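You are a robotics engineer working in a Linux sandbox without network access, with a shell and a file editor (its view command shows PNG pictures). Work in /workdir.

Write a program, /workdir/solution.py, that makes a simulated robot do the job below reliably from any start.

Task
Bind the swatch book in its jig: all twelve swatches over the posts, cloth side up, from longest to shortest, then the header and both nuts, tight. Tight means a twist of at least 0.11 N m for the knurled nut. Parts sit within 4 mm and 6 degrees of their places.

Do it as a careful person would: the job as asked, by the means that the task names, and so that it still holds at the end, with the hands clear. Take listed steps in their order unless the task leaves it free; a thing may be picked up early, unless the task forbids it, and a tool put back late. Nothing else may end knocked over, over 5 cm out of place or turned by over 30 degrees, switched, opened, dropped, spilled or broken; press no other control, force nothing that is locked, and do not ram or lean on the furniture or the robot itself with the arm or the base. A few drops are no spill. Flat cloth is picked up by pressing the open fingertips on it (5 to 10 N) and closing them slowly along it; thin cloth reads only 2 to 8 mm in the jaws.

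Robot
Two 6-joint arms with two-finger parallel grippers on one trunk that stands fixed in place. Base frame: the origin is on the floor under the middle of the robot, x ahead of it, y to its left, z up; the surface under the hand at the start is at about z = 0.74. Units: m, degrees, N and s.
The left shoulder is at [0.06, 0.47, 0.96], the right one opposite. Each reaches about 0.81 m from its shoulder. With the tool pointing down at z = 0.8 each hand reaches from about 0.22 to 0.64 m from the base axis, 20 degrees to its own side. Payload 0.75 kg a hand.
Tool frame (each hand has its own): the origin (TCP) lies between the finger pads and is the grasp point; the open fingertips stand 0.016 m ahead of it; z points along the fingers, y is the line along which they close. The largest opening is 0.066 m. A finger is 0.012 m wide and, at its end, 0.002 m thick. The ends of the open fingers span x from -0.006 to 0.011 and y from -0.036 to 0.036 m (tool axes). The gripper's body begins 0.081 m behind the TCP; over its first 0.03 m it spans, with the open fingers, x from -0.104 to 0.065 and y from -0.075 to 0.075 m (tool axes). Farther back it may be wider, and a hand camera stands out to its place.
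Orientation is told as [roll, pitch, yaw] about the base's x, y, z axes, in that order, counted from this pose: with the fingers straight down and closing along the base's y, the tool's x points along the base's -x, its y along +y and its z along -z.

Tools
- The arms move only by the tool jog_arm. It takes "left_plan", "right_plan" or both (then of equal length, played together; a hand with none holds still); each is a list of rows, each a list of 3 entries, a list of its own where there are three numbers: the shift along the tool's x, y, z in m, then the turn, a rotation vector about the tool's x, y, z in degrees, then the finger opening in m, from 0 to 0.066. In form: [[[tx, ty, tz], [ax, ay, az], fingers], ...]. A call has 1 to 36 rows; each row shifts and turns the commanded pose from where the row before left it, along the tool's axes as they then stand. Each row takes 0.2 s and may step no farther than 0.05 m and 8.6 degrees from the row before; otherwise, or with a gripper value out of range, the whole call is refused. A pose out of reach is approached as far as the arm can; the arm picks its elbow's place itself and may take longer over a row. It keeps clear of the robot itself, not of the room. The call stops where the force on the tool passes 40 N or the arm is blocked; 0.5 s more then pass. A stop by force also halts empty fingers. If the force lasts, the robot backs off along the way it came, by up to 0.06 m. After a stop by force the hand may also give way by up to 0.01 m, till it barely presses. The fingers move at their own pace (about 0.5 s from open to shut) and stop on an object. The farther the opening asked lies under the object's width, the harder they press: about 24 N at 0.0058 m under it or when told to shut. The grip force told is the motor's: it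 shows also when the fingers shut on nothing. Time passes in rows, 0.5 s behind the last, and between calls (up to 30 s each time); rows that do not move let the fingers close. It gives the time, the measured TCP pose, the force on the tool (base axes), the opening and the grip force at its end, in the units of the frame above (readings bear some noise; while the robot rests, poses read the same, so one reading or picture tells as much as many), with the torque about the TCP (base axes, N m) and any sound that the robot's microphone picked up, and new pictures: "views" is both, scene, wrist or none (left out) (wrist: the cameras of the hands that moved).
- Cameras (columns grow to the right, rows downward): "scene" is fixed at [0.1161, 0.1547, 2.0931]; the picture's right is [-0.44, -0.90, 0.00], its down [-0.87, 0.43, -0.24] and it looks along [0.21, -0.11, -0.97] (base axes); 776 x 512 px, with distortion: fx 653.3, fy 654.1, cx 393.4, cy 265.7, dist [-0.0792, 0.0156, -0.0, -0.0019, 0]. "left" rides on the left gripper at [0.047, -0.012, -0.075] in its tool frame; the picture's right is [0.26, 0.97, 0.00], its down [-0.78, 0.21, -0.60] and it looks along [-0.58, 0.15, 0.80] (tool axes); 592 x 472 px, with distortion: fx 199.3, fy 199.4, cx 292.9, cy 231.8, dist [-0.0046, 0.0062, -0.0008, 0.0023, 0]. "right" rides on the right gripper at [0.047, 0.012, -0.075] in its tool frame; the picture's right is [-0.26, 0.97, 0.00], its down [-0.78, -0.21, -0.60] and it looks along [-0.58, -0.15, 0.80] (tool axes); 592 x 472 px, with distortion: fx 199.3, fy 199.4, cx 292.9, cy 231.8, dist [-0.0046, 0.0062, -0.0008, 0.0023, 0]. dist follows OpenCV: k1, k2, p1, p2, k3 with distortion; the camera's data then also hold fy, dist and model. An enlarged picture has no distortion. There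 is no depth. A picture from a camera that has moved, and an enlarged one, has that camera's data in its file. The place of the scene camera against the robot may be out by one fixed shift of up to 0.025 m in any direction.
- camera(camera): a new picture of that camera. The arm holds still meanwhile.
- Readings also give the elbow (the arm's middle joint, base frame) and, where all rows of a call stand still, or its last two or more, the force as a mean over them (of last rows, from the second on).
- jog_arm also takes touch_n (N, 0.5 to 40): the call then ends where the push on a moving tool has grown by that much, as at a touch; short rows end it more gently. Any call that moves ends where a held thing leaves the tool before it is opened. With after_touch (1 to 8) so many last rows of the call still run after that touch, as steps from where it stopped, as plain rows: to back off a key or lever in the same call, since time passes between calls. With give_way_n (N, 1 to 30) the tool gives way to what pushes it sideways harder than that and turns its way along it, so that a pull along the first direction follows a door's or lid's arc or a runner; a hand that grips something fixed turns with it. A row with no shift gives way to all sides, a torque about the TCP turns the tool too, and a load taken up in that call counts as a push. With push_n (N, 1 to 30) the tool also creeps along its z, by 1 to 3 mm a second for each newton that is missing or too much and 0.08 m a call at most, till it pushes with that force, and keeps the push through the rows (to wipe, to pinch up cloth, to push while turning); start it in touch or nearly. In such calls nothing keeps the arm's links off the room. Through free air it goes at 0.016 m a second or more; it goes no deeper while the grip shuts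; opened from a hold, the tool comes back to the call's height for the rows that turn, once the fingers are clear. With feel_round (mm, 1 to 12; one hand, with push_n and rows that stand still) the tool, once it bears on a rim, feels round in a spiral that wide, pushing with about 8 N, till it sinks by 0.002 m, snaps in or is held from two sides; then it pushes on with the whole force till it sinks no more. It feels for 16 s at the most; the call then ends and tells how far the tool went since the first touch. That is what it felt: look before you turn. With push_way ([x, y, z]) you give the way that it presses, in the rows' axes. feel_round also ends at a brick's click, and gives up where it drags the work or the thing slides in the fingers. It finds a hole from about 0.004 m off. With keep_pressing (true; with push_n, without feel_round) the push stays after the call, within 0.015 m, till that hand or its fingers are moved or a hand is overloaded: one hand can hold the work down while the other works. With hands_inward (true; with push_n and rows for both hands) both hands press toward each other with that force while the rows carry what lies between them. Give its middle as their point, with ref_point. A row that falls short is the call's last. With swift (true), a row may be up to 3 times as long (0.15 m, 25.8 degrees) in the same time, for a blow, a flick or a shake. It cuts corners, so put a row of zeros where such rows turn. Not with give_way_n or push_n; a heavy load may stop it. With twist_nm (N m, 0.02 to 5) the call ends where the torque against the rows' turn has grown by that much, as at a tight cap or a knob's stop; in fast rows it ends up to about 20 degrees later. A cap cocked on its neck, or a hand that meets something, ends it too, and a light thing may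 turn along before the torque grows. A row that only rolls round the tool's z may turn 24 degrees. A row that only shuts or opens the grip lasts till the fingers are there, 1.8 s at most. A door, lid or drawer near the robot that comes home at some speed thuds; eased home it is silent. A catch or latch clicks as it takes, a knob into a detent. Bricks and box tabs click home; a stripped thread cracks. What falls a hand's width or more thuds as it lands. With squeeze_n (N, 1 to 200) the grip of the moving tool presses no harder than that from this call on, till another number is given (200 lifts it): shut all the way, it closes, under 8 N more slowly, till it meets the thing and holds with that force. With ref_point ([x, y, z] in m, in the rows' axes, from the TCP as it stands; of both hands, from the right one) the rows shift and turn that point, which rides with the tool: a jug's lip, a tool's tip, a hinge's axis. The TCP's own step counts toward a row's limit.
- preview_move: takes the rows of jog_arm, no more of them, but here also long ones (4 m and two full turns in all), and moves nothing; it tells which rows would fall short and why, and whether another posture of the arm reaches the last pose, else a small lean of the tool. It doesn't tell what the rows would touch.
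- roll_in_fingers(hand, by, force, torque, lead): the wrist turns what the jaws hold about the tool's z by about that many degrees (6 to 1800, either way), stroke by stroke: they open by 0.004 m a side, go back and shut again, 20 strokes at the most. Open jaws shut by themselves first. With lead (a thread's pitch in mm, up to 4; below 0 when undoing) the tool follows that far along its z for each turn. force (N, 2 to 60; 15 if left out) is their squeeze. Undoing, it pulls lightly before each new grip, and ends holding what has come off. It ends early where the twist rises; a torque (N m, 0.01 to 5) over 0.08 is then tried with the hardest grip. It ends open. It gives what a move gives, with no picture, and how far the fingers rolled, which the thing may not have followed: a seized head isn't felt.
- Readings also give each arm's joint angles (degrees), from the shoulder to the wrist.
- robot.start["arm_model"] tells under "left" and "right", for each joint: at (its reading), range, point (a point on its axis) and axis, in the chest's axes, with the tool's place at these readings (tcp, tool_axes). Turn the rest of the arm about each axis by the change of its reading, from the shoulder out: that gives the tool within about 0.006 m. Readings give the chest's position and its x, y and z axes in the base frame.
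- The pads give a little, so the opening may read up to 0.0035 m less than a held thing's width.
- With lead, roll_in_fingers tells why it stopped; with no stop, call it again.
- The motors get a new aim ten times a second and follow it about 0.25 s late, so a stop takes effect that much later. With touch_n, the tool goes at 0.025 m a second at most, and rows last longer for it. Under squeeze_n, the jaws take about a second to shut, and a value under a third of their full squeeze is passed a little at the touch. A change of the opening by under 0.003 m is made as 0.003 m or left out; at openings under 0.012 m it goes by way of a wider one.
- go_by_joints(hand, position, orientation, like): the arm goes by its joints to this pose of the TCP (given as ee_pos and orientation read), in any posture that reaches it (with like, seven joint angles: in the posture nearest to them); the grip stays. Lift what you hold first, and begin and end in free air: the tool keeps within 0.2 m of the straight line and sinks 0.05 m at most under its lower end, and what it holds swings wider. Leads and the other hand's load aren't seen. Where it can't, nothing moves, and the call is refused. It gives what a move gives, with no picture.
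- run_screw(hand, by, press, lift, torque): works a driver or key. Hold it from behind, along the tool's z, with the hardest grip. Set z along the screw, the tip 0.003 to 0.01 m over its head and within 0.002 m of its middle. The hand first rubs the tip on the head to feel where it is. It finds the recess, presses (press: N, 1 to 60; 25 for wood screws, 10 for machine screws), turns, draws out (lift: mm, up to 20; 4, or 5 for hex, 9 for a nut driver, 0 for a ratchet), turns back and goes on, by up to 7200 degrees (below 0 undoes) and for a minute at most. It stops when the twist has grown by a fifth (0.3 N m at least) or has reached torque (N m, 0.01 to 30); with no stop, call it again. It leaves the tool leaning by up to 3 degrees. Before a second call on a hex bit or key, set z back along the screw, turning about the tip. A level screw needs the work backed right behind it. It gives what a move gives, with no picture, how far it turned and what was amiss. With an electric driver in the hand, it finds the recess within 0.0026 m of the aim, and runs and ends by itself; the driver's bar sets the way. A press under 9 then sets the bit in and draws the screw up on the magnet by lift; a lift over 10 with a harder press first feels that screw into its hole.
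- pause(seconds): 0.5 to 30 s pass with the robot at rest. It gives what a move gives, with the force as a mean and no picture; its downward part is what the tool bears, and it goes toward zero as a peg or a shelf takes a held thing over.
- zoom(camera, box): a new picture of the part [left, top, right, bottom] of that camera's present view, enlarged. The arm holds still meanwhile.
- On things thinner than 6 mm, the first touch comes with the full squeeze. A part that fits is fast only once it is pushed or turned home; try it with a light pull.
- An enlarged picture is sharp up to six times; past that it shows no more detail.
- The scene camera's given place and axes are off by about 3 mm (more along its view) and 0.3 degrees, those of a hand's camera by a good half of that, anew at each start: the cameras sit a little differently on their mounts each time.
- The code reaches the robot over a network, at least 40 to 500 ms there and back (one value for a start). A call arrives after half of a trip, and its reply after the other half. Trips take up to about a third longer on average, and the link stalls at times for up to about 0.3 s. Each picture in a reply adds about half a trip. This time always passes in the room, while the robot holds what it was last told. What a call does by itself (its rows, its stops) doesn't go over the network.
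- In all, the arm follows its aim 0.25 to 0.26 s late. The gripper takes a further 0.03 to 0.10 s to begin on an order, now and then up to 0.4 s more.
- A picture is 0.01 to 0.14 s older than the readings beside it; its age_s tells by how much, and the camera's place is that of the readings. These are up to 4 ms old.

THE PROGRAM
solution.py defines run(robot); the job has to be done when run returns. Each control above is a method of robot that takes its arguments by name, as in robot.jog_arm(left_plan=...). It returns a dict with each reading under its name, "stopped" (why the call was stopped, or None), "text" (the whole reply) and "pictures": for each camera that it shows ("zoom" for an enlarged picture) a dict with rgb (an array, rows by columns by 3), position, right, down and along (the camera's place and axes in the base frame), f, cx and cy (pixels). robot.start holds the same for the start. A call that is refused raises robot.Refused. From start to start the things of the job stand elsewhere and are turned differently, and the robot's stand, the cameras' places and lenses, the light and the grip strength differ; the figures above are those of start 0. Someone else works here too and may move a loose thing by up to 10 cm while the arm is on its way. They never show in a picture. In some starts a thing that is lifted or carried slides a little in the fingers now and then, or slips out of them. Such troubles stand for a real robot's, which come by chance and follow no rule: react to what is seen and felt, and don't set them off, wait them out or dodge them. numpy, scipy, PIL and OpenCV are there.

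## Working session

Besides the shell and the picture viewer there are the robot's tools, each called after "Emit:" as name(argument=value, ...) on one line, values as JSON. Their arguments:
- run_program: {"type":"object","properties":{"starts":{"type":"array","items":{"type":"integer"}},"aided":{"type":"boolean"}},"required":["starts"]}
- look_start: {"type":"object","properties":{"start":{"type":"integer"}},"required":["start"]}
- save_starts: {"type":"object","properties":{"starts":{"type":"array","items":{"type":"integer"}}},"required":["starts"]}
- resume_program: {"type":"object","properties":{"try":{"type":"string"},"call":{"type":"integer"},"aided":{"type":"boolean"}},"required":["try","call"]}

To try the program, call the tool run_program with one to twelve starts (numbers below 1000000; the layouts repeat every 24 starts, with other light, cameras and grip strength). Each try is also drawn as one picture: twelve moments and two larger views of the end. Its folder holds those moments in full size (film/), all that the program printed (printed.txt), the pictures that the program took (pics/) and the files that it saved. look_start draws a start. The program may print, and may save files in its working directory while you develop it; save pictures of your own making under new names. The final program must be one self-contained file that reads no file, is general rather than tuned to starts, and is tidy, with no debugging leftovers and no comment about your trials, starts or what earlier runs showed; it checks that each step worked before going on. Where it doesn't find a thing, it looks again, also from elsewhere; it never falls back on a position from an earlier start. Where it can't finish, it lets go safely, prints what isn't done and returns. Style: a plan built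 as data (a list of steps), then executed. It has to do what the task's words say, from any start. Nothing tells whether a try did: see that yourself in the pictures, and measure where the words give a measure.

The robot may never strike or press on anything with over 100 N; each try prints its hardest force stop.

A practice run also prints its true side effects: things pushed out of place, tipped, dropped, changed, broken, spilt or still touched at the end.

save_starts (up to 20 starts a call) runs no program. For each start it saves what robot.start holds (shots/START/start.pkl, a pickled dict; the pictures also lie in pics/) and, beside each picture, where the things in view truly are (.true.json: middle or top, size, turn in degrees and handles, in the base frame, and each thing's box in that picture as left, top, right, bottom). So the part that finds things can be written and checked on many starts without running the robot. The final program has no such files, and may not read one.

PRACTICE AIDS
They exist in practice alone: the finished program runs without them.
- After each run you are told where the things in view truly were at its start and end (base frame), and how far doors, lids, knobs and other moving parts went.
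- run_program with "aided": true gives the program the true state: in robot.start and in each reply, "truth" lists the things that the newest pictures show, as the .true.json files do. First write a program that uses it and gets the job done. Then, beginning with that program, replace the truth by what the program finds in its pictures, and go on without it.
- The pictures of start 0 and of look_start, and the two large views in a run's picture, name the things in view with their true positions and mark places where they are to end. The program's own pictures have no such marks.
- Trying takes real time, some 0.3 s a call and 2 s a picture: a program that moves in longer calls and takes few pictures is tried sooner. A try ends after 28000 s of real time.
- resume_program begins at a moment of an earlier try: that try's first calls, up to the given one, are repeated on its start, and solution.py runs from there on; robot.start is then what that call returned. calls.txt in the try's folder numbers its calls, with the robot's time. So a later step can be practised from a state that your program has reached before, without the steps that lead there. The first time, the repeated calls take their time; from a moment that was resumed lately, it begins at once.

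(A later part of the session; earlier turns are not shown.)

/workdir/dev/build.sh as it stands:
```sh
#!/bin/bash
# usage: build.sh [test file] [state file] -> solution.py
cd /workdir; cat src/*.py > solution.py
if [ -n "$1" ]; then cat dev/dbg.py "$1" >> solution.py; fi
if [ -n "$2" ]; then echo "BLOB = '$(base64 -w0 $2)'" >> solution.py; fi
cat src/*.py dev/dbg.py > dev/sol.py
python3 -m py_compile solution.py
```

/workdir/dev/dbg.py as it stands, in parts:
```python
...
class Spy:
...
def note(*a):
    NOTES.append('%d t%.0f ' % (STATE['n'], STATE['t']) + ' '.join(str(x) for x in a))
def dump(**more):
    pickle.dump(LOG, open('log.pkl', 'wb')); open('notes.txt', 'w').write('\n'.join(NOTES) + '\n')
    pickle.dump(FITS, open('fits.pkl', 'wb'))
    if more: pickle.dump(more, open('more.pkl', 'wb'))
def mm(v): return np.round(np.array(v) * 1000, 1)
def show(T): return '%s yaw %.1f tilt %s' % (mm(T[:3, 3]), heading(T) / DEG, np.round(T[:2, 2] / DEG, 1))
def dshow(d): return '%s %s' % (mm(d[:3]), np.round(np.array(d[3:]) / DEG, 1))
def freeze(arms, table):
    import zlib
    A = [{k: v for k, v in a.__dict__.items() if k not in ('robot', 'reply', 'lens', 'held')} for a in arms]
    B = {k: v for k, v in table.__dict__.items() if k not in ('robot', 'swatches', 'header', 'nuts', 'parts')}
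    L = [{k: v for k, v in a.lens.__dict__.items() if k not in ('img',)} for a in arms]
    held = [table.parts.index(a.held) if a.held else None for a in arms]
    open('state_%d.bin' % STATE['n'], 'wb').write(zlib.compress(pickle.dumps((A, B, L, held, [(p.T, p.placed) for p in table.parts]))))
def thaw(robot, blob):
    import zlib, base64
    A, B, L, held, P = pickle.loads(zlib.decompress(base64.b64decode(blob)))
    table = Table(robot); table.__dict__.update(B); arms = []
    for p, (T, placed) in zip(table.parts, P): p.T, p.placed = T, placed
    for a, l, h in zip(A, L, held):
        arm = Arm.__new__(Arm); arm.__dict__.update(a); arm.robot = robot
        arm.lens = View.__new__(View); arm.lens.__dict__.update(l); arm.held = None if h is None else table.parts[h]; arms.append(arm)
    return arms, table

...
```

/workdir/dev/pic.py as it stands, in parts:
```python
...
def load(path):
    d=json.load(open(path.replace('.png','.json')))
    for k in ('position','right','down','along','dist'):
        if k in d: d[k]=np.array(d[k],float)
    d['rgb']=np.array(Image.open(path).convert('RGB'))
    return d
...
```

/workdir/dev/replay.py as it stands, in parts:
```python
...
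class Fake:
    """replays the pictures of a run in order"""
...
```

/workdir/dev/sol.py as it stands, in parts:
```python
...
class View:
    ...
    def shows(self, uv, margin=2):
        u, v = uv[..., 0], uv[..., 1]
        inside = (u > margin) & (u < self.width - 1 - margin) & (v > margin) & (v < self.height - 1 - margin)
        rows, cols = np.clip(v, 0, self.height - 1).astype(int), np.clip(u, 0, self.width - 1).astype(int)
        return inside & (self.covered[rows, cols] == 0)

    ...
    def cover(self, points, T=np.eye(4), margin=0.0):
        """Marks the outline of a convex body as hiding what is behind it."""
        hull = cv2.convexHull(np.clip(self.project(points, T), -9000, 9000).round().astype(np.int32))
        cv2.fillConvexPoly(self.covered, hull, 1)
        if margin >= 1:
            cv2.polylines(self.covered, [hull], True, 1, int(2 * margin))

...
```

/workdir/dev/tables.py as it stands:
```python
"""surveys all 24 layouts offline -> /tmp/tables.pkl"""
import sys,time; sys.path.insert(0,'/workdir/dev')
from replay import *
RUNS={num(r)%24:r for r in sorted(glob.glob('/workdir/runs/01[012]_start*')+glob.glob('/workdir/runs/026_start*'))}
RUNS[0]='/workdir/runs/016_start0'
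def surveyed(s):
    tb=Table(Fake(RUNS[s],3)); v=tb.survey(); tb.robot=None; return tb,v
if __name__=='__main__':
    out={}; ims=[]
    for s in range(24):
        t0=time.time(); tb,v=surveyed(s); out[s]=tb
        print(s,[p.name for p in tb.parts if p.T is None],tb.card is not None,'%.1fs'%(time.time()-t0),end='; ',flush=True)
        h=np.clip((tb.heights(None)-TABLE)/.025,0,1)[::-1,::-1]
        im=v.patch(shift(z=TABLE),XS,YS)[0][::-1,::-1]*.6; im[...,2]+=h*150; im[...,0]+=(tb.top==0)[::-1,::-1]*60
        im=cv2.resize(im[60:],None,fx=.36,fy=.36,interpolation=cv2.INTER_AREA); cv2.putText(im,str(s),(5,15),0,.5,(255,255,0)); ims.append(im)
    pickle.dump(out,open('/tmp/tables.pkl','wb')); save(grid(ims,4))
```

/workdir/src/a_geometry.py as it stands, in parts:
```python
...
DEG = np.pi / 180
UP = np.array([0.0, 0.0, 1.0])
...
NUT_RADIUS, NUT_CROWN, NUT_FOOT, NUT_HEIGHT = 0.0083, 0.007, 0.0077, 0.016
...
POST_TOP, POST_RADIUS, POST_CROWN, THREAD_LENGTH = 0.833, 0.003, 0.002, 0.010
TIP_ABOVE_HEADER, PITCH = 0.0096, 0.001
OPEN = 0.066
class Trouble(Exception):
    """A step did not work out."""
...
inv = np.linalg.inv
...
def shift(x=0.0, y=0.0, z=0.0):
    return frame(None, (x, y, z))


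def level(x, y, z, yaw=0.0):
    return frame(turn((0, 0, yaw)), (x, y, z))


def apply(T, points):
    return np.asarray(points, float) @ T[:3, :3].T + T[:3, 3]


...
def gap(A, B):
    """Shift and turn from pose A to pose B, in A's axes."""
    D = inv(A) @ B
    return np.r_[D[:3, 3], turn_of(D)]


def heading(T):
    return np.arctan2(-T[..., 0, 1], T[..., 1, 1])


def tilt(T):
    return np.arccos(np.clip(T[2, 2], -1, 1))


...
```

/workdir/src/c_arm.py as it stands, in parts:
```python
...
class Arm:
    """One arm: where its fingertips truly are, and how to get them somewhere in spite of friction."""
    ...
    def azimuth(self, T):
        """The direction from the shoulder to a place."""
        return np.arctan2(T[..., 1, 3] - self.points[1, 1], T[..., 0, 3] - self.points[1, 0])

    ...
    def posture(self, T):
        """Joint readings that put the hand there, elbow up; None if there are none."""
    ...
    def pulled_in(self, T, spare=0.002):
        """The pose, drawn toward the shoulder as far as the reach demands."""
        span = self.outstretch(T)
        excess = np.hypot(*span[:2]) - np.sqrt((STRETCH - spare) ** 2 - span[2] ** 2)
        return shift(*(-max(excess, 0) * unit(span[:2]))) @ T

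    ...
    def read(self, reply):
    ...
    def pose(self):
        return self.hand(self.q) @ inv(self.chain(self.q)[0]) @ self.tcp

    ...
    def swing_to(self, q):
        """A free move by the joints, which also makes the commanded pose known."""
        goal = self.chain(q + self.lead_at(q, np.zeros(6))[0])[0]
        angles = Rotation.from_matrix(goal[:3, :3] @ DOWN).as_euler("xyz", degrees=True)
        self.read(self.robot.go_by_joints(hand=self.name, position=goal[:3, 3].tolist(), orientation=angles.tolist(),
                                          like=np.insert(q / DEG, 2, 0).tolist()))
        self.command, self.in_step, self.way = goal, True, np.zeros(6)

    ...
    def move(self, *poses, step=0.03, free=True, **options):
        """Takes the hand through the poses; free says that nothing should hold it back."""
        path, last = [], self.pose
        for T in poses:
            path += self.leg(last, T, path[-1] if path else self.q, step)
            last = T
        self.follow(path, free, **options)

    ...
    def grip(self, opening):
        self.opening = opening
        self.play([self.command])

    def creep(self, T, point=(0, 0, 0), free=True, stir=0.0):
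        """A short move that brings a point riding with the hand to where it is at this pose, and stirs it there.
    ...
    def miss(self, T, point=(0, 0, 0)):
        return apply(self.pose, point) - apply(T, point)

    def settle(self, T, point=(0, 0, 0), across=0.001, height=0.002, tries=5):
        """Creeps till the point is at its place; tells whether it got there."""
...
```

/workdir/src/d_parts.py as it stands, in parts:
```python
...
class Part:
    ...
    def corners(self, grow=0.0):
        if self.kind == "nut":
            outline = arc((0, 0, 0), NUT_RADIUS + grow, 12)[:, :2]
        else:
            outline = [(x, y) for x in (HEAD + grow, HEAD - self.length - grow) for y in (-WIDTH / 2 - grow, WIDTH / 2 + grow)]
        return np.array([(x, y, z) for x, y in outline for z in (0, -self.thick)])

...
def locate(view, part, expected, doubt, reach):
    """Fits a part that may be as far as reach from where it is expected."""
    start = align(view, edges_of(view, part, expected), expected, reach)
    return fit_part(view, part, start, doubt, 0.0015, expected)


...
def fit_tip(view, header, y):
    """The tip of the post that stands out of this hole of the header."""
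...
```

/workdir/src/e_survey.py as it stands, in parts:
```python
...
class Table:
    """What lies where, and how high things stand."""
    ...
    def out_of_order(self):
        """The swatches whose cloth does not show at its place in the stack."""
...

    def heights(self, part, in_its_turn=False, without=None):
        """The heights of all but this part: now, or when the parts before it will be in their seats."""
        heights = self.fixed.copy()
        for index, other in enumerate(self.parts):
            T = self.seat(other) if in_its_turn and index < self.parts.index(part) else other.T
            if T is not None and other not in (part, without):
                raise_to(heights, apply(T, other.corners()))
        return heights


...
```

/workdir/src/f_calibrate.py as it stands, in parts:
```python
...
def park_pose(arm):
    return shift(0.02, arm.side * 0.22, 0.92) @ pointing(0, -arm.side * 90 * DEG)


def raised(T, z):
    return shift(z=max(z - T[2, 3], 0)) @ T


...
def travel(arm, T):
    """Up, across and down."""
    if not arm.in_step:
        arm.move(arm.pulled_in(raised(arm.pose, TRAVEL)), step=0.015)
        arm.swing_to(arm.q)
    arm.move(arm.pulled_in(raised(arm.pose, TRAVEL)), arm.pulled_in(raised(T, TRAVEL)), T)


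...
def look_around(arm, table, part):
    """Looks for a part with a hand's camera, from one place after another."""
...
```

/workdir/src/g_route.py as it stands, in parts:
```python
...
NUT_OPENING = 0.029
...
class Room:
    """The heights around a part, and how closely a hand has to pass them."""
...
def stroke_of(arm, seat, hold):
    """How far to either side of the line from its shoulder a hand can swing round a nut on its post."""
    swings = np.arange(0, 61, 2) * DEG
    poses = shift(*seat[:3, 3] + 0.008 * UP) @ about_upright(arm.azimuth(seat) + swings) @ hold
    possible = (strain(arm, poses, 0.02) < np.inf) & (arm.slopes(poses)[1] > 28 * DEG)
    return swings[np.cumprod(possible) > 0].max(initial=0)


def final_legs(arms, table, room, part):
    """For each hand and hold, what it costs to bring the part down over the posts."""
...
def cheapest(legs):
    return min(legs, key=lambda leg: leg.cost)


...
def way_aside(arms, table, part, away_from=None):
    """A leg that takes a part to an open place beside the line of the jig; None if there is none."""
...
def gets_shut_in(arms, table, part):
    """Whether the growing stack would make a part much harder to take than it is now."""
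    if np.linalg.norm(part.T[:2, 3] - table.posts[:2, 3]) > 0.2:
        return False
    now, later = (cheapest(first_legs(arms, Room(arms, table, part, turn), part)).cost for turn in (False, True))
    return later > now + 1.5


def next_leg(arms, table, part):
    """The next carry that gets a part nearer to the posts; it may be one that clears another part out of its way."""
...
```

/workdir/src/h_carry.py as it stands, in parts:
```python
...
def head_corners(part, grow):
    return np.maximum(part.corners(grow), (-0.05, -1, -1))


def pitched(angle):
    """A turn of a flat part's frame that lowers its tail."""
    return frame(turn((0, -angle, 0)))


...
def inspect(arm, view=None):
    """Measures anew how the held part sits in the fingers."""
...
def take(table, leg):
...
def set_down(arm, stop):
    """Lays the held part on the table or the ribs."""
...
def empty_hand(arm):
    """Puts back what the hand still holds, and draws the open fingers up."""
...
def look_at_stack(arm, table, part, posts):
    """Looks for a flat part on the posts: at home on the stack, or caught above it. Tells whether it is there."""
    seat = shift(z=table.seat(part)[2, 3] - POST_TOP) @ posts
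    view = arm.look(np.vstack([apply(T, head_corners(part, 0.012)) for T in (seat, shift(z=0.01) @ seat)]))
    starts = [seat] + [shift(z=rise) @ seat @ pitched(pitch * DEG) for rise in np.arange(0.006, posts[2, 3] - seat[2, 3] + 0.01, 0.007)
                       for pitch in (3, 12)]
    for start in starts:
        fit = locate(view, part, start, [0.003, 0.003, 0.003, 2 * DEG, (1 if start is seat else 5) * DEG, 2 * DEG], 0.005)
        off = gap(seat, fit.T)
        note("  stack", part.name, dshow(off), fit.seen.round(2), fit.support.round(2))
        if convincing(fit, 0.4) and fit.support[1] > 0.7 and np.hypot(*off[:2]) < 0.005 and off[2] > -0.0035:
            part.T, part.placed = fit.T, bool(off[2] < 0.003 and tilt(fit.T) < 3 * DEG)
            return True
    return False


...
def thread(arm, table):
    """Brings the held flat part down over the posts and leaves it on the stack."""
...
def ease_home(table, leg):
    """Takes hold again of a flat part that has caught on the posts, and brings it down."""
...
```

```bash
cd /workdir; python3 - <<'EOF'
def sub(path, old, new, count=1):
    s = open(path).read()
    assert s.count(old) >= 1, (path, old)
    open(path, 'w').write(s.replace(old, new, count))
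sub('src/h_carry.py', '''    view = arm.look(np.vstack([apply(T, head_corners(part, 0.012)) for T in (seat, shift(z=0.01) @ seat)]))
    starts = [seat] + [shift(z=rise) @ seat @ pitched(pitch * DEG) for rise in np.arange(0.006, posts[2, 3] - seat[2, 3] + 0.01, 0.007)
                       for pitch in (3, 12)]
''', '''    highest = min(posts[2, 3] + part.thick, arm.pose[2, 3] - 0.01) - seat[2, 3]
    view = arm.look(np.vstack([head_corners(part, 0.012) + rise * UP for rise in (0, highest)]), seat)
    starts = [seat] + [shift(z=rise) @ seat @ pitched(pitch * DEG) for rise in np.arange(0.006, highest + 0.007, 0.007) for pitch in (3, 12)]
''')
EOF
cat > src/i_nuts.py <<'EOF'
# ---------------------------------------------------------------- the nuts

FOOT = np.array([0, 0, -NUT_HEIGHT])
LEAD_IN = 0.003               # how far a centred nut drops over its post before the thread takes
RUN_DOWN = 0.006              # and how far it runs on the thread
SEATED = 0.0014               # the widest gap that a picture shows under a seated nut
NIP = 28 * DEG                # in longer strokes a nut that no longer turns would roll out of the fingers
TIGHT = 0.11


def sight_header(arm, table, nut, T):
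    """One picture of the header and of a nut at about this pose; gives the view and the header's pose in it."""
    header = table.header
    view = arm.look(np.vstack([apply(header.T, header.corners(0.002)[::2]), apply(T, nut.corners(0.005))]))
    bare = view.covered.copy()
    view.cover(nut.corners(0.001), T)
    for other in table.nuts:
        if other.placed and other is not nut:
            view.cover(other.corners(0.002), other.T)
    fit = locate(view, header, header.T, [0.004, 0.004, 0.003, 0.5 * DEG, 0.5 * DEG, 3 * DEG], 0.008)
    note("  header", dshow(gap(header.T, fit.T)), fit.seen.round(2), fit.support.round(2))
    view.covered = bare
    if fit.support[1] < 0.6 or fit.seen[1] < 0.3:
        raise Trouble("the header is not to be seen")
    return view, fit.T


def gap_under(arm, table, nut):
    """Looks for a nut on its post and gives the gap between it and the header; None if it is not there."""
    expected = nut.T if nut.placed else shift(z=RUN_DOWN) @ table.seat(nut)
    view, header = sight_header(arm, table, nut, expected)
    fit = locate(view, nut, expected, [0.003, 0.003, 0.002, 1 * DEG, 1 * DEG, 1e-4], 0.006)
    x, y, z = apply(inv(header) @ fit.T, FOOT) - (0, nut.post, 0)
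    note("  NUT", mm((x, y, z)), "to go", mm(nut.to_go), fit.seen.round(2), fit.support.round(2), TRUE_NUT(arm))
    if fit.support[0] < 0.55 or np.hypot(x, y) > 0.004:
        return None
    nut.T = level(*fit.T[:3, 3])
    if z > SEATED:
        nut.to_go = np.clip(nut.to_go, z - 0.0013, z + 0.0003)
    return z


def swing_round(arm, place, hold, end, pace=7.5 * DEG, **options):
    """Swings the hand about the upright through a place, as far as this azimuth."""
    start = heading(arm.pose @ inv(hold))
    count = int(abs(end - start) / pace) + 1
    arm.move(*[level(*place, azimuth) @ hold for azimuth in np.linspace(start, end, count + 1)[1:]], **options)


def turn_nut(arm, nut, hold, half, twist, pace=7.5 * DEG):
    """Turns the gripped nut clockwise and opens the fingers; tells whether its twist ended the stroke."""
    start, end, stiff = heading(arm.pose @ inv(hold)), arm.azimuth(nut.T) - half, False
    try:
        swing_round(arm, nut.T[:3, 3] - PITCH * half / np.pi * UP, hold, end, pace, free=False, twist_nm=twist)
    except Stopped as stop:
        stiff = "torque" in str(stop)
        if not stiff:
            raise
    advance = PITCH * (start - heading(arm.pose @ inv(hold))) / (2 * np.pi)
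    note("  TURN", "%.0f of %.0f" % (advance / PITCH * 360, (start - end) / DEG), twist, "STIFF" if stiff else "free",
         "roll %.3f" % (np.array(arm.reply[arm.name + "_ft_torque"]) @ arm.tcp[:3, 2]), mm(arm.pose[:3, 3] - apply(nut.T @ hold, (0, 0, 0))), mm(arm.width))
    nut.T, nut.to_go = shift(z=-advance) @ nut.T, nut.to_go - advance
    arm.grip(NUT_OPENING)
    return stiff


def start_nut(arm, table):
    """Sets the held nut on its post and turns it into the thread."""
    nut, seat = arm.held, table.seat(arm.held)
    half = np.clip(stroke_of(arm, seat, inv(arm.load)), 15 * DEG, 45 * DEG)
    tip = apply(table.header.T, (0, nut.post, TIP_ABOVE_HEADER))

    def over(rise):
        return level(*tip - FOOT + rise * UP, arm.azimuth(seat) + half) @ inv(arm.load)
    for _ in range(4):
        eye = apply(inv(arm.load), arm.mount[:3, 3])
        clear = 0.003 + 0.012 * (eye[2] + NUT_HEIGHT) / -eye[0]
        travel(arm, arm.pulled_in(over(clear + 0.004)))
        arm.move(over(clear), step=0.004)
        view, header = sight_header(arm, table, nut, arm.pose @ arm.load)
        view.cover(nut.corners(), inspect(arm, view))
        tip, foot = fit_tip(view, header, nut.post)[:3, 3], apply(arm.load, FOOT)
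        arm.settle(over(0.002), foot, across=0.001, height=0.003, tries=3)
        for stir in (0, 0.0013, 0.002, 0.003):
            arm.creep(over(-LEAD_IN - 0.003), foot, free=False, stir=stir)
            sunk = tip - apply(inspect(arm), FOOT)
            note("  SUNK", mm(stir), mm(sunk), "hand", mm(tip - apply(arm.pose, foot)))
            if sunk[2] > 0.7 * LEAD_IN:
                break
        if sunk[2] > 0.7 * LEAD_IN and np.hypot(*sunk[:2]) < 0.004:
            nut.T, nut.placed, nut.to_go, arm.held = level(*tip - FOOT - LEAD_IN * UP), True, RUN_DOWN, None
            turn_nut(arm, nut, inv(arm.load), half, TIGHT)
            return
    raise Trouble("%s did not go onto its post" % nut.name)


def surround(arm, table, nut, hold, half):
    """Brings the open fingers round a nut on its post, at the start of a stroke; gives the gap under the nut."""
    def goal():
        return level(*nut.T[:3, 3], arm.azimuth(nut.T) + half) @ hold

    def look():
        measured = gap_under(arm, table, nut)
        if measured is None:
            nut.placed, nut.T = False, None
            raise Trouble("%s is not on its post" % nut.name)
        return measured
    if arm.in_step and np.linalg.norm(arm.miss(goal())) < 0.01:
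        swing_round(arm, nut.T[:3, 3], hold, arm.azimuth(nut.T) + half)
    else:
        arm.opening = NUT_OPENING
        travel(arm, arm.pulled_in(shift(z=0.02) @ goal()))
        look()
        arm.move(goal(), step=0.008)
    measured = look()
    arm.settle(goal(), across=0.0015, tries=3)
    return measured


def run_down(arm, table, nut, hold):
    """Turns a nut till it bears on the header: in long strokes at first, in short ones near the end."""
    longest, twist, stiff = stroke_of(arm, table.seat(nut), hold), 0.06, False
    for _ in range(60):
        half = np.clip(np.pi * (nut.to_go - 0.0003) / PITCH, 20 * DEG, longest)
        if surround(arm, table, nut, hold, half) < SEATED and (stiff or nut.to_go < -0.0006):
            return
        twist = min(twist + 0.015 * stiff, TIGHT)
        arm.grip(0)
        stiff = turn_nut(arm, nut, hold, half, twist)
    raise Trouble("%s does not run down" % nut.name)


def tighten(arm, table, nut, hold, nips):
    """Nips a seated nut up as far as the fingers can, then proves its twist."""
    for twist in [0.2] * nips + PROOF:
        if surround(arm, table, nut, hold, NIP / 2) > SEATED + 0.0005:
            raise Trouble("%s is not down on the header" % nut.name)
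        arm.grip(0)
        stiff = turn_nut(arm, nut, hold, NIP / 2, twist, 3.5 * DEG)
    note("  TIGHTENED", gap_under(arm, table, nut))


EOF
cat > src/j_job.py <<'EOF'
# ---------------------------------------------------------------- the job

class Job:
    """The robot's two arms and its table; each method is a step, which raises Trouble if it did not work."""

    def __init__(self, robot):
        self.arms = [Arm(robot, name) for name in ("left", "right")]
        self.table = Table(robot)
        self.working = None       # the arm that is not parked

    def use(self, arm):
        """Parks the other arm, so that this one has the table to itself."""
        if self.working not in (None, arm):
            travel(self.working, park_pose(self.working))
        self.working = arm
        return arm

    def clear_the_view(self):
        for arm in self.arms:
            arm.swing_to(arm.posture(park_pose(arm)))

    def survey(self):
        self.use(None)
        self.table.survey()

    def calibrate(self, arm):
        calibrate(self.use(arm), self.table)

    def leg_at_posts(self, part):
        leg = cheapest(final_legs(self.arms, self.table, Room(self.arms, self.table, part), part))
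        self.use(leg.arm)
        return replace(leg, grasp=leg.hold)

    def look_at_posts(self, part):
        """Looks whether a part is on the posts already; tells whether it is."""
        table, leg = self.table, self.leg_at_posts(part)
        arm, seat = leg.arm, table.seat(part)
        if part.kind == "nut":
            seat = level(*seat[:3, 3], arm.azimuth(seat))
        arm.opening = OPEN
        travel(arm, arm.pulled_in(raised(seat @ leg.hold, POST_TOP + 0.025)))
        if part.kind != "nut":
            return look_at_stack(arm, table, part, table.posts)
        part.to_go = RUN_DOWN
        part.placed = gap_under(arm, table, part) is not None
        return part.placed

    def find(self, part):
        """Looks for a part from above, on the posts, and with each hand, till its place is known."""
        if part.T is None:
            self.survey()
        is_next = all(other.placed for other in self.table.parts[:self.table.parts.index(part)])
        if is_next and (part.T is None or self.table.over_posts(part)):
            self.look_at_posts(part)
        for arm in self.arms:
            if part.T is None:
                look_around(self.use(arm), self.table, part)
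        if part.T is None:
            raise Trouble("%s is not to be found" % part.name)

    def carry(self, leg):
        note("== LEG", leg.part.name, leg.arm.name, "cost %.1f" % leg.cost, "lean %.0f" % (tilt(DOWN_T @ leg.hold) / DEG), show(leg.part.T), "STOP " + show(leg.stop) if leg.stop is not None else "")
        self.use(leg.arm)
        take(self.table, leg)
        if leg.stop is not None:
            set_down(leg.arm, leg.stop)
        elif leg.part.kind == "nut":
            start_nut(leg.arm, self.table)
        else:
            thread(leg.arm, self.table)

    def free_small_parts(self):
        """Takes nuts and header aside if the stack would later be in the way of the hand that fetches them."""
        arms, table = self.arms, self.table
        for _ in range(4):
            legs = (way_aside(arms, table, part) for part in table.nuts + [table.header] if part.T is not None and gets_shut_in(arms, table, part))
            leg = next(filter(None, legs), None)
            if leg is None:
                return
            self.carry(leg)

    def put_on(self, part):
        """Brings a part onto the posts."""
        for _ in range(6):
            if not part.placed:
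                self.find(part)
            if part.placed:
                return
            if self.table.caught(part):
                ease_home(self.table, self.leg_at_posts(part))
            else:
                self.carry(next_leg(self.arms, self.table, part))
        raise Trouble("%s does not get home" % part.name)

    def screw_down(self, nut):
        self.put_on(nut)
        leg = self.leg_at_posts(nut)
        run_down(leg.arm, self.table, nut, leg.hold)

    def tighten(self, nut, nips):
        self.put_on(nut)
        leg = self.leg_at_posts(nut)
        tighten(leg.arm, self.table, nut, leg.hold, nips)

    def check_book(self):
        self.use(None)
        wrong = self.table.out_of_order()
        if wrong:
            raise Trouble("not to be seen in the stack: " + ", ".join(part.name for part in wrong))

    def withdraw(self):
        """Empties the working hand and parks it."""
        if self.working is not None:
            empty_hand(self.working)
        self.use(None)

    def start_afresh(self):
        self.withdraw()
        self.table.survey()


@dataclass
class Step:
    what: str
    action: callable
    args: tuple = ()
    needed: bool = True


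def make_plan(job):
    table = job.table
    plan = [Step("take the arms out of the camera's view", job.clear_the_view), Step("find the parts", job.survey)]
    plan += [Step("locate the %s hand" % arm.name, job.calibrate, (arm,)) for arm in job.arms]
    plan += [Step("look the table over", job.survey), Step("clear the ground round the jig", job.free_small_parts, needed=False)]
    plan += [Step("put %s over the posts" % part.name, job.put_on, (part,)) for part in table.swatches + [table.header]]
    for nut in table.nuts:
        plan += [Step("screw %s down" % nut.name, job.screw_down, (nut,)), Step("tighten %s" % nut.name, job.tighten, (nut, 3))]
    plan += [Step("retighten %s" % table.nuts[0].name, job.tighten, (table.nuts[0], 1)), Step("check the book", job.check_book)]
    return plan


def attempt(job, step, tries=5):
    """Does a step; after a mishap, starts afresh from what the table then shows. Tells whether it worked."""
    for count in range(tries):
        try:
            if count:
                job.start_afresh()
            note("==== STEP", step.what, count)
            step.action(*step.args)
            return True
        except Exception as trouble:
            print("Trouble with the step '%s': %s" % (step.what, trouble))
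            note("!!!!", traceback.format_exc(limit=-3) if not isinstance(trouble, Trouble) else repr(trouble))
    return False


def run(robot):
    job = Job(robot)
    plan = make_plan(job)
    while plan and (attempt(job, plan[0]) or not plan[0].needed):
        plan.pop(0)
    attempt(job, Step("take the hands clear", job.withdraw), 3)
    print("Not done: " + "; ".join(step.what for step in plan) if plan else "The book is bound.")
EOF
python3 - <<'EOF'
def sub(path, old, new, count=1):
    s = open(path).read()
    assert s.count(old) >= 1, (path, old)
    open(path, 'w').write(s.replace(old, new, count))
sub('/workdir/src/e_survey.py', '''    def heights(self, part''', '''    def over_posts(self, part):
        return np.linalg.norm(gap(self.seat(part), part.T)[:2]) < 0.025

    def caught(self, part):
        """Whether a flat part hangs on the posts."""
        off = gap(self.seat(part), part.T)
        return part.kind != "nut" and np.hypot(*off[:2]) < 0.005 and abs(off[5]) < 6 * DEG and part.T[2, 3] - part.thick < POST_TOP - 0.002

    def heights(self, part''')
sub('/workdir/src/j_job.py', '"lean %.0f" % (tilt(DOWN_T @ leg.hold) / DEG)', '"lean %.0f" % (np.arccos(-leg.hold[2, 2]) / DEG)')
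EOF
cat >> dev/dbg.py <<'EOF'

PROOF = [0.14, 0.11, 0.08]
def TRUE_NUT(arm):
    L = [t for t in (getattr(arm.robot, 'truth', None) or []) if t['name'].startswith('knurled')]
    L = sorted(L, key=lambda t: np.hypot(t['centre'][0] - arm.pose[0, 3] - .011, t['centre'][1] - arm.pose[1, 3] - .005))
    return (L[0]['centre'], L[0]['yaw'], L[0]['tilt']) if L else ''
EOF
cat > dev/t_all.py <<'EOF'

_Job, _attempt, _run = Job, attempt, run
def attempt(job, step, *a):
    if step.what.startswith(('screw', 'put swatch 1 ', 'put the header', 'tighten')): freeze(job.arms, job.table)
    ok = _attempt(job, step, *a); dump(); return ok
def run(robot):
    try: _run(Spy(robot))
    finally: dump(); print('calls', STATE['n'], 'time', STATE['t'])
EOF
dev/build.sh dev/t_all.py; grep -n "Fake" -A25 dev/replay.py | head -60
```

```text
6:class Fake:
7-    """replays the pictures of a run in order"""
8-    def __init__(s, run, first=1):
9-        s.fs=[f for f in sorted(glob.glob(run+'/pics/*.png')) if int(f.split('/')[-1].split('_')[0])>=first]; s.fs.sort(key=lambda f:int(f.split('/')[-1].split('_')[0]))
10-    def camera(s,camera): return {'pictures':{camera:load(s.fs.pop(0))}}
11-    def zoom(s,camera,box): return {'pictures':{'zoom':load(s.fs.pop(0))}}
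12-def truth(s):
13-    return json.load(open(f'/workdir/shots/{s%24}/pics/000_scene.true.json'))['things']
14-def true_pose(t):
15-    T=level(*t['centre'][:2],t['foot_top_z'][1],np.radians(t['yaw']+90))
16-    return T if 'nut' in t['name'] else T@shift(t['size'][1]/2-.012)
17-SURVEYS=sorted(glob.glob('/workdir/runs/01[01]_start*'))
18-def num(run): return int(run.split('start')[1].split('/')[0])
19-def save(img,name='/tmp/m.png',scale=1):
20-    img=np.clip(img,0,255).astype(np.uint8)
21-    if scale!=1: img=cv2.resize(img,None,fx=scale,fy=scale,interpolation=cv2.INTER_AREA if scale<1 else cv2.INTER_CUBIC)
22-    cv2.imwrite(name,img[...,::-1] if img.ndim==3 else img)
23-def grid(ims,cols):
24-    h=max(i.shape[0] for i in ims); w=max(i.shape[1] for i in ims)
25-    out=np.zeros((h*((len(ims)+cols-1)//cols),w*cols,3),np.float32)
26-    for k,i in enumerate(ims):
27-        if i.ndim==2: i=np.repeat(i[...,None],3,2)
28-        out[k//cols*h:k//cols*h+i.shape[0],k%cols*w:k%cols*w+i.shape[1]]=i
29-    return out
```

```bash
cd /workdir; python3 - <<'EOF'
def sub(path, old, new, count=1):
    s = open(path).read()
    assert s.count(old) >= 1, (path, old)
    open(path, 'w').write(s.replace(old, new, count))
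sub('src/i_nuts.py', '''        if surround(arm, table, nut, hold, NIP / 2) > SEATED + 0.0005:
            raise Trouble("%s is not down on the header" % nut.name)
''', '''        if surround(arm, table, nut, hold, NIP / 2) > SEATED + 0.0005:
            run_down(arm, table, nut, hold)
''')
sub('dev/dbg.py', "[(p.T, p.placed) for p in table.parts]", "[p.__dict__ for p in table.parts]")
sub('dev/dbg.py', "    for p, (T, placed) in zip(table.parts, P): p.T, p.placed = T, placed", "    for p, d in zip(table.parts, P): p.__dict__.update(d)")
EOF
dev/build.sh dev/t_all.py; cat > /tmp/t1.py <<'EOF'
import sys,time; sys.path.insert(0,'/workdir/dev')
from tables import *
old=pickle.load(open('/tmp/tables.pkl','rb'))
def one(s):
    tb,v=surveyed(s); o=old[s]
    miss=[p.name for p in tb.parts if p.T is None]
    d=max(min(np.linalg.norm(p.T[:3,3]-q.T[:3,3]) for q in o.parts if q.length==p.length) for p in tb.parts if p.T is not None)
    first=[p.T for p in tb.parts]; f0=tb.fixed
    tb.robot=Fake(RUNS[s],3); tb.survey()
    d2=max(np.linalg.norm(p.T[:3,3]-T[:3,3]) for p,T in zip(tb.parts,first))
    tints=np.array([p.tint for p in tb.swatches]); D=np.linalg.norm(tints[:,None]-tints,axis=2)+9*np.eye(12)
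    return '%d %s d %.1f posts %.1f again %.1f fixed %d min tint dist %.2f %s'%(s,miss,d*1e3,1e3*np.linalg.norm(tb.posts[:3,3]-o.posts[:3,3]),d2*1e3,(f0!=o.fixed).sum(),D.min(),np.unravel_index(D.argmin(),D.shape))
if __name__=='__main__':
    from multiprocessing import Pool
    cv2.setNumThreads(1)
    for r in Pool(2).imap(one,range(24)): print(r.replace('np.int64',''),flush=True)
EOF
python3 /tmp/t1.py
```

```text
0 [] d 0.0 posts 0.0 again 0.0 fixed 27 min tint dist 0.27 ((3), (4))
1 [] d 0.0 posts 0.0 again 0.0 fixed 51 min tint dist 0.27 ((9), (10))
2 [] d 0.0 posts 0.0 again 0.0 fixed 67 min tint dist 0.27 ((3), (4))
3 [] d 0.0 posts 0.0 again 0.0 fixed 38 min tint dist 0.14 ((9), (11))
4 [] d 0.0 posts 0.0 again 0.0 fixed 65 min tint dist 0.28 ((9), (10))
5 [] d 0.0 posts 0.0 again 0.0 fixed 51 min tint dist 0.22 ((9), (10))
6 [] d 0.0 posts 0.0 again 0.0 fixed 112 min tint dist 0.27 ((9), (10))
7 [] d 0.0 posts 0.0 again 0.0 fixed 68 min tint dist 0.25 ((9), (10))
8 [] d 0.0 posts 0.0 again 0.0 fixed 15 min tint dist 0.26 ((9), (10))
9 [] d 0.0 posts 0.0 again 0.0 fixed 185 min tint dist 0.28 ((9), (10))
10 [] d 0.0 posts 0.0 again 0.0 fixed 229 min tint dist 0.25 ((9), (10))
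11 [] d 0.0 posts 0.0 again 0.0 fixed 27804 min tint dist 0.26 ((3), (4))
12 [] d 0.0 posts 0.0 again 0.0 fixed 565 min tint dist 0.23 ((9), (10))
13 [] d 0.0 posts 0.0 again 0.0 fixed 39 min tint dist 0.27 ((9), (10))
14 [] d 0.0 posts 0.0 again 0.0 fixed 99 min tint dist 0.25 ((9), (10))
15 [] d 0.0 posts 0.0 again 0.0 fixed 194 min tint dist 0.27 ((9), (10))
16 [] d 0.0 posts 0.0 again 0.0 fixed 29 min tint dist 0.21 ((9), (10))
17 [] d 0.0 posts 0.0 again 0.0 fixed 695 min tint dist 0.26 ((3), (4))
18 [] d 0.0 posts 0.0 again 0.0 fixed 94 min tint dist 0.26 ((9), (10))
19 [] d 0.0 posts 0.0 again 0.0 fixed 82 min tint dist 0.28 ((9), (10))
20 [] d 0.0 posts 0.0 again 0.0 fixed 36 min tint dist 0.25 ((9), (10))
21 [] d 0.0 posts 0.0 again 0.0 fixed 164 min tint dist 0.24 ((9), (10))
22 [] d 0.0 posts 0.0 again 0.0 fixed 5767 min tint dist 0.26 ((9), (10))
23 [] d 0.0 posts 0.0 again 0.0 fixed 90 min tint dist 0.25 ((9), (10))
```

Emit:
run_program(starts=[53,54,65,51], aided=true)

```text
start 53: the program ran to its end; ended at 1335 s after 908 calls; force stops 0; side effects: none; picture: runs/027_start53/film.png
truly, at the start (base frame, m): black swatch middle [0.395, -0.122, 0.756], turned -93.0 degrees; brown swatch middle [0.35, 0.339, 0.756], turned -76.0 degrees; red swatch middle [0.391, -0.21, 0.756], turned -93.0 degrees; orange swatch middle [0.371, 0.253, 0.756], turned -76.0 degrees; yellow swatch middle [0.387, -0.298, 0.756], turned -93.0 degrees; green swatch middle [0.391, 0.168, 0.756], turned -76.0 degrees; teal swatch middle [0.566, -0.218, 0.756], turned -93.0 degrees; blue swatch middle [0.541, 0.295, 0.756], turned -76.0 degrees; purple swatch middle [0.57, -0.13, 0.756], turned -93.0 degrees; pink swatch middle [0.562, -0.306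, 0.756], turned -93.0 degrees; beige swatch middle [0.52, 0.38, 0.756], turned -76.0 degrees; white swatch middle [0.561, 0.209, 0.756], turned -76.0 degrees; book header middle [0.309, 0.069, 0.745], turned 103.0 degrees; knurled nut middle [0.647, -0.117, 0.748], turned -154.0 degrees; knurled nut middle [0.627, 0.12, 0.748], turned 97.0 degrees; swatch book back middle [0.452, 0.02, 0.791], turned -90.0 degrees
truly, at the end (base frame, m): black swatch middle [0.454, 0.02, 0.757], turned -91.0 degrees; brown swatch middle [0.459, 0.021, 0.762], turned -92.0 degrees; red swatch middle [0.464, 0.021, 0.767], turned -91.0 degrees; orange swatch middle [0.47, 0.02, 0.772], turned -91.0 degrees; yellow swatch middle [0.475, 0.021, 0.777], turned -92.0 degrees; green swatch middle [0.48, 0.02, 0.782], turned -92.0 degrees; teal swatch middle [0.484, 0.02, 0.787], turned -92.0 degrees; blue swatch middle [0.489, 0.021, 0.792], turned -92.0 degrees; purple swatch middle [0.495, 0.021, 0.797], turned -92.0 degrees; pink swatch middle [0.499, 0.019, 0.802], turned -92.0 degrees; beige swatch middle [0.504, 0.02, 0.807], turned -92.0 degrees; white swatch middle [0.509, 0.02, 0.812], turned -92.0 degrees; book header middle [0.519, 0.02, 0.819], turned -92.0 degrees; knurled nut middle [0.528, -0.001, 0.832], turned -122.0 degrees; knurled nut middle [0.529, 0.039, 0.832], turned 97.0 degrees
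Trouble with the step 'tighten the right nut': the header is not to be seen
The book is bound.
calls 908 time 1333.5

start 54: the program ran to its end; ended at 816 s after 594 calls; force stops 0; side effects: none; picture: runs/027_start54/film.png
truly, at the start (base frame, m): black swatch middle [0.372, -0.071, 0.756], turned -100.0 degrees; brown swatch middle [0.365, 0.39, 0.756], turned -75.0 degrees; red swatch middle [0.357, -0.158, 0.756], turned -100.0 degrees; orange swatch middle [0.388, 0.305, 0.756], turned -75.0 degrees; yellow swatch middle [0.341, -0.244, 0.756], turned -100.0 degrees; green swatch middle [0.411, 0.22, 0.756], turned -75.0 degrees; teal swatch middle [0.529, -0.188, 0.756], turned -100.0 degrees; blue swatch middle [0.557, 0.35, 0.756], turned -75.0 degrees; purple swatch middle [0.544, -0.102, 0.756], turned -100.0 degrees; pink swatch middle [0.513, -0.275, 0.756], turned -100.0 degrees; beige swatch middle [0.534, 0.435, 0.756], turned -75.0 degrees; white swatch middle [0.58, 0.265, 0.756], turned -75.0 degrees; book header middle [0.303, 0.038, 0.745], turned 132.0 degrees; knurled nut middle [0.574, 0.019, 0.748], turned -156.0 degrees; knurled nut middle [0.613, 0.037, 0.748], turned 49.0 degrees; ribbed board middle [0.443, -0.173, 0.747], turned -100.0 degrees
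truly, at the end (base frame, m): black swatch middle [0.454, 0.071, 0.757], turned -91.0 degrees; brown swatch middle [0.459, 0.07, 0.762], turned -90.0 degrees; red swatch middle [0.464, 0.071, 0.767], turned -91.0 degrees; orange swatch middle [0.469, 0.071, 0.772], turned -91.0 degrees; yellow swatch middle [0.474, 0.07, 0.777], turned -90.0 degrees; green swatch middle [0.478, 0.069, 0.782], turned -90.0 degrees; teal swatch middle [0.483, 0.07, 0.787], turned -90.0 degrees; blue swatch middle [0.489, 0.069, 0.792], turned -90.0 degrees; purple swatch middle [0.494, 0.069, 0.797], turned -90.0 degrees; pink swatch middle [0.498, 0.07, 0.802], turned -90.0 degrees; beige swatch middle [0.504, 0.07, 0.807], turned -90.0 degrees; white swatch middle [0.509, 0.069, 0.812], turned -90.0 degrees; book header middle [0.307, 0.034, 0.75], turned 133.0 degrees; knurled nut middle [0.574, 0.019, 0.748], turned -156.0 degrees; knurled nut middle [0.65, 0.244, 0.748], turned 108.0 degrees
Trouble with the step 'put the header over the posts': the posts are not to be seen
Trouble with the step 'put the header over the posts': no hand can bring the header to the posts
Trouble with the step 'put the header over the posts': no hand can bring the header to the posts
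Trouble with the step 'put the header over the posts': no hand can bring the header to the posts
Trouble with the step 'put the header over the posts': no hand can bring the header to the posts
Not done: put the header over the posts; screw the left nut down; tighten the left nut; screw the right nut down; tighten the right nut; retighten the left nut; check the book
calls 594 time 816.1

start 65: the program ran to its end; ended at 1392 s after 921 calls; force stops 0; side effects: none; picture: runs/027_start65/film.png
truly, at the start (base frame, m): black swatch middle [0.424, -0.063, 0.756], turned -72.0 degrees; brown swatch middle [0.401, 0.441, 0.756], turned -77.0 degrees; red swatch middle [0.451, -0.147, 0.756], turned -72.0 degrees; orange swatch middle [0.422, 0.355, 0.756], turned -77.0 degrees; yellow swatch middle [0.479, -0.231, 0.756], turned -72.0 degrees; green swatch middle [0.442, 0.269, 0.756], turned -77.0 degrees; teal swatch middle [0.617, -0.092, 0.756], turned -72.0 degrees; blue swatch middle [0.592, 0.395, 0.756], turned -77.0 degrees; purple swatch middle [0.59, -0.009, 0.756], turned -72.0 degrees; pink swatch middle [0.645, -0.176, 0.756], turned -72.0 degrees; beige swatch middle [0.572, 0.481, 0.756], turned -77.0 degrees; white swatch middle [0.612, 0.309, 0.756], turned -77.0 degrees; book header middle [0.657, 0.172, 0.745], turned -110.0 degrees; knurled nut middle [0.679, 0.091, 0.748], turned 4.0 degrees; knurled nut middle [0.58, 0.198, 0.748], turned -42.0 degrees; swatch book back middle [0.502, 0.12, 0.791], turned -90.0 degrees
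truly, at the end (base frame, m): black swatch middle [0.505, 0.119, 0.757], turned -90.0 degrees; brown swatch middle [0.51, 0.119, 0.762], turned -90.0 degrees; red swatch middle [0.515, 0.119, 0.767], turned -90.0 degrees; orange swatch middle [0.52, 0.119, 0.772], turned -90.0 degrees; yellow swatch middle [0.525, 0.119, 0.777], turned -90.0 degrees; green swatch middle [0.53, 0.119, 0.782], turned -89.0 degrees; teal swatch middle [0.535, 0.118, 0.787], turned -89.0 degrees; blue swatch middle [0.541, 0.12, 0.792], turned -90.0 degrees; purple swatch middle [0.545, 0.12, 0.797], turned -90.0 degrees; pink swatch middle [0.55, 0.119, 0.802], turned -90.0 degrees; beige swatch middle [0.555, 0.119, 0.807], turned -90.0 degrees; white swatch middle [0.559, 0.12, 0.812], turned -90.0 degrees; book header middle [0.57, 0.12, 0.819], turned -91.0 degrees; knurled nut middle [0.579, 0.099, 0.832], turned 67.0 degrees; knurled nut middle [0.579, 0.139, 0.832], turned -28.0 degrees
The book is bound.
calls 921 time 1389.8

start 51: the program ran to its end; ended at 735 s after 519 calls; force stops 0; side effects: none; picture: runs/027_start51/film.png
truly, at the start (base frame, m): black swatch middle [0.361, -0.117, 0.756], turned -69.0 degrees; brown swatch middle [0.38, 0.373, 0.756], turned -92.0 degrees; red swatch middle [0.392, -0.199, 0.756], turned -69.0 degrees; orange swatch middle [0.378, 0.285, 0.756], turned -92.0 degrees; yellow swatch middle [0.423, -0.281, 0.756], turned -69.0 degrees; green swatch middle [0.375, 0.197, 0.756], turned -92.0 degrees; teal swatch middle [0.556, -0.138, 0.756], turned -69.0 degrees; blue swatch middle [0.553, 0.28, 0.756], turned -92.0 degrees; purple swatch middle [0.525, -0.055, 0.756], turned -69.0 degrees; pink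 swatch middle [0.587, -0.22, 0.756], turned -69.0 degrees; beige swatch middle [0.555, 0.368, 0.756], turned -92.0 degrees; white swatch middle [0.55, 0.192, 0.756], turned -92.0 degrees; book header middle [0.292, 0.124, 0.745], turned -144.0 degrees; knurled nut middle [0.664, -0.113, 0.748], turned -67.0 degrees; knurled nut middle [0.614, 0.091, 0.748], turned -72.0 degrees; swatch book back middle [0.452, 0.07, 0.791], turned -90.0 degrees
truly, at the end (base frame, m): black swatch middle [0.454, 0.071, 0.757], turned -90.0 degrees; brown swatch middle [0.459, 0.071, 0.762], turned -90.0 degrees; red swatch middle [0.464, 0.071, 0.767], turned -90.0 degrees; orange swatch middle [0.469, 0.07, 0.772], turned -90.0 degrees; yellow swatch middle [0.475, 0.07, 0.777], turned -90.0 degrees; green swatch middle [0.48, 0.07, 0.782], turned -90.0 degrees; teal swatch middle [0.485, 0.07, 0.787], turned -90.0 degrees; blue swatch middle [0.489, 0.071, 0.792], turned -90.0 degrees; purple swatch middle [0.495, 0.07, 0.797], turned -89.0 degrees; pink swatch middle [0.5, 0.07, 0.802], turned -89.0 degrees; beige swatch middle [0.505, 0.069, 0.807], turned -90.0 degrees; white swatch middle [0.509, 0.071, 0.812], turned -90.0 degrees; book header middle [0.292, 0.122, 0.745], turned -144.0 degrees; knurled nut middle [0.664, -0.113, 0.748], turned -67.0 degrees; knurled nut middle [0.614, 0.091, 0.748], turned -72.0 degrees
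Trouble with the step 'put swatch 5 over the posts': stopped in row 19 (right hand): the held thing left the tool; the commanded pose is now the measured one
Trouble with the step 'put the header over the posts': the posts are not to be seen
Trouble with the step 'put the header over the posts': no hand can bring the header to the posts
Trouble with the step 'put the header over the posts': no hand can bring the header to the posts
Trouble with the step 'put the header over the posts': no hand can bring the header to the posts
Trouble with the step 'put the header over the posts': no hand can bring the header to the posts
Not done: put the header over the posts; screw the left nut down; tighten the left nut; screw the right nut down; tighten the right nut; retighten the left nut; check the book
calls 519 time 699.8
```

```bash
cd /workdir; for s in 54 51; do sed -n '/STEP put the header over the posts 0/,$p' runs/027_start$s/notes.txt | cut -c1-190 | head -48; echo; done
```

```text
461 t618 ==== STEP put the header over the posts 0
461 t618 == LEG the header left cost 0.8 lean 15 [300.2  26.5 750. ] yaw -137.5 tilt [-0.   0.1] 
463 t625   refit the header [-0.4  0.5 -1.3] [ 0.  -0.1 -0. ] [1. 1.] [1. 1.]
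464 t627   down [ 3.1 -1.3  0.5] [ 0.1  0.3 -0.2] [ 1.2  2.9 -1.3]
465 t627   refit the header [-0.1 -0.1  0.2] [-0.  -0.  -0.2] [1. 1.] [1. 1.]
466 t628   down [ 1.4 -0.2 -4.1] [ 0.1  0.1 -0.5] [1.7 1.8 3.6]
467 t629   grip 57.2 22.6 [2.7 0.5 3.5]
469 t630   inspect [1.3 0.1 1.2] [-0.1  0.1 -0.3] [1.   0.77] [1.   0.88] at [302.   25.1 779.1] yaw -137.9 tilt [-0.4 -0.2]
472 t637   inspect [-0.1  0.  -0. ] [0.1 0.1 0.1] [1.   0.79] [1. 1.] at [493.3  64.1 832.1] yaw 0.3 tilt [ 0.4 -0.3]
472 t637    post score 1.45 fall 13
472 t637    post score 1.47 fall 9
472 t637   posts None
472 t637 !!!! Trouble('the posts are not to be seen')
485 t652 ==== STEP put the header over the posts 1
494 t667   stack the header [ 2.2  1.1 -2.7] [-0.8 -0.3 -0.8] [1. 1.] [0.25 0.23]
494 t667   stack the header [-1.9  1.5  2.1] [ 3.1 -5.4  0.1] [1. 1.] [0.38 0.18]
494 t667   stack the header [-2.2 -3.6  4.8] [  0.4 -14.5   0.8] [1. 1.] [0.33 0.14]
494 t667   stack the header [-3.8  0.8 11.7] [-0.4  1.2  0.5] [1. 1.] [0.25 0.08]
494 t667   stack the header [-2.6  0.2  7.6] [ -0.4 -15.8  -0.8] [1. 1.] [0.38 0.09]
494 t667   stack the header [-1.1 -1.6 19.7] [ 0.3 -1.5  0.5] [1. 1.] [0.   0.27]
494 t667   stack the header [ 0.9 -2.5 20.3] [  0.  -10.7   0.4] [1. 1.] [0.   0.27]
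504 t684 !!!! Trouble('no hand can bring the header to the posts')
514 t693 ==== STEP put the header over the posts 2
523 t707   stack the header [ 2.3 -0.6 -3.4] [-0.5 -0.3  0.1] [1. 1.] [0.46 0.2 ]
523 t707   stack the header [0.2 1.2 0.9] [-0.4 -1.1 -0.8] [1. 1.] [0.5  0.23]
523 t707   stack the header [-1.5 -4.1  2.7] [-0.3 -9.8  1.5] [1. 1.] [0.21 0.15]
523 t707   stack the header [-3.2  0.3 10.8] [-0.6  3.4  1.2] [1. 1.] [0.25 0.06]
523 t707   stack the header [-2.8 -0.5  7.8] [  0.2 -13.7  -0.6] [1. 1.] [0.29 0.11]
523 t707   stack the header [-0.4 -1.5 20.2] [-0.4 -3.4  0.1] [1. 1.] [0.   0.29]
523 t707   stack the header [ 2.3  1.9 20.2] [ -0.5 -15.4   0.1] [1. 1.] [0.   0.27]
533 t724 !!!! Trouble('no hand can bring the header to the posts')
543 t732 ==== STEP put the header over the posts 3
552 t748   stack the header [ 1.7  0.6 -1.2] [ 0.  -0.3 -0.5] [1. 1.] [0.46 0.2 ]
552 t748   stack the header [ 1.2 -4.2 -0.6] [0.  0.1 0.3] [1. 1.] [0.42 0.23]
552 t748   stack the header [0.2 0.8 3.7] [  2.9 -13.9   1.7] [1. 1.] [0.29 0.21]
552 t748   stack the header [-1.1  0.2  8.2] [-1.6 -1.6  2.2] [1. 1.] [0.21 0.08]
552 t748   stack the header [-2.  -0.5  7.8] [ 1.5 -9.7  0.9] [1. 1.] [0.29 0.11]
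552 t748   stack the header [ 0.5  1.6 19.3] [0.2 0.8 0.5] [1. 1.] [0.   0.27]
552 t748   stack the header [ 2.1  1.2 21.4] [  0.1 -10.6   0.4] [1. 1.] [0.   0.29]
562 t765 !!!! Trouble('no hand can bring the header to the posts')
572 t774 ==== STEP put the header over the posts 4
581 t790   stack the header [ 1.4  0.8 -1.3] [-0.8 -0.7 -0.6] [1. 1.] [0.38 0.18]
581 t790   stack the header [-1.3  0.2  7.7] [0.4 3.8 1.2] [1. 1.] [0.38 0.06]
581 t790   stack the header [0.3 1.  2.7] [  1.4 -16.3   1.8] [1. 1.] [0.38 0.17]
581 t790   stack the header [-0.8 -0.2  9. ] [ 0.1 -2.2  0.1] [1. 1.] [0.29 0.05]
581 t790   stack the header [-3.2 -0.2  8.3] [  0.1 -11.3  -0.1] [1. 1.] [0.38 0.05]
581 t790   stack the header [-0.1  1.3 19.4] [-0.2 -3.9  0.2] [1. 1.] [0.   0.27]
581 t790   stack the header [ 2.3  0.6 19.9] [ -0.4 -16.4   0.1] [1. 1.] [0.04 0.32]

474 t673 ==== STEP put the header over the posts 0
474 t673 == LEG the header left cost 0.9 lean 15 [293.9 122.3 750. ] yaw -53.8 tilt [ 0. -0.] 
476 t677   refit the header [0.3 0.5 0.1] [-0.3 -0.1 -0.4] [1. 1.] [1. 1.]
477 t679   down [-0.8  1.1  0.1] [-0.3 -0.2 -0.2] [1.4 0.1 0.1]
478 t679   refit the header [ 0.1 -0.3  0.1] [-0.1 -0.   0. ] [1. 1.] [1.   0.98]
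479 t680   down [-3.4  1.2 -2. ] [-0.2 -0.7 -0. ] [ 2.6 -1.6  2.8]
480 t682   grip 56.9 28.3 [ 0.1 -3.4  2.5]
482 t683   inspect [-0.4  0.1  0.5] [ 0.2 -0.2 -0.1] [1.   0.76] [1. 1.] at [292.9 120.  779.4] yaw -54.3 tilt [-0.4 -0.1]
485 t688   inspect [-0.4  0.  -4.1] [-0.1 -5.9  0.1] [1.   0.82] [0.96 1.  ] at [488.5  76.3 828.8] yaw -0.1 tilt [-5.8 -0. ]
485 t688    post score 1.16 fall 12
485 t688    post score 1.16 fall 3
485 t688   posts None
485 t688 !!!! Trouble('the posts are not to be seen')
498 t700 ==== STEP put the header over the posts 1
498 t700 !!!! Trouble('no hand can bring the header to the posts')
505 t700 ==== STEP put the header over the posts 2
505 t700 !!!! Trouble('no hand can bring the header to the posts')
512 t700 ==== STEP put the header over the posts 3
512 t700 !!!! Trouble('no hand can bring the header to the posts')
519 t700 ==== STEP put the header over the posts 4
519 t700 !!!! Trouble('no hand can bring the header to the posts')
519 t700 ==== STEP take the hands clear 0
```

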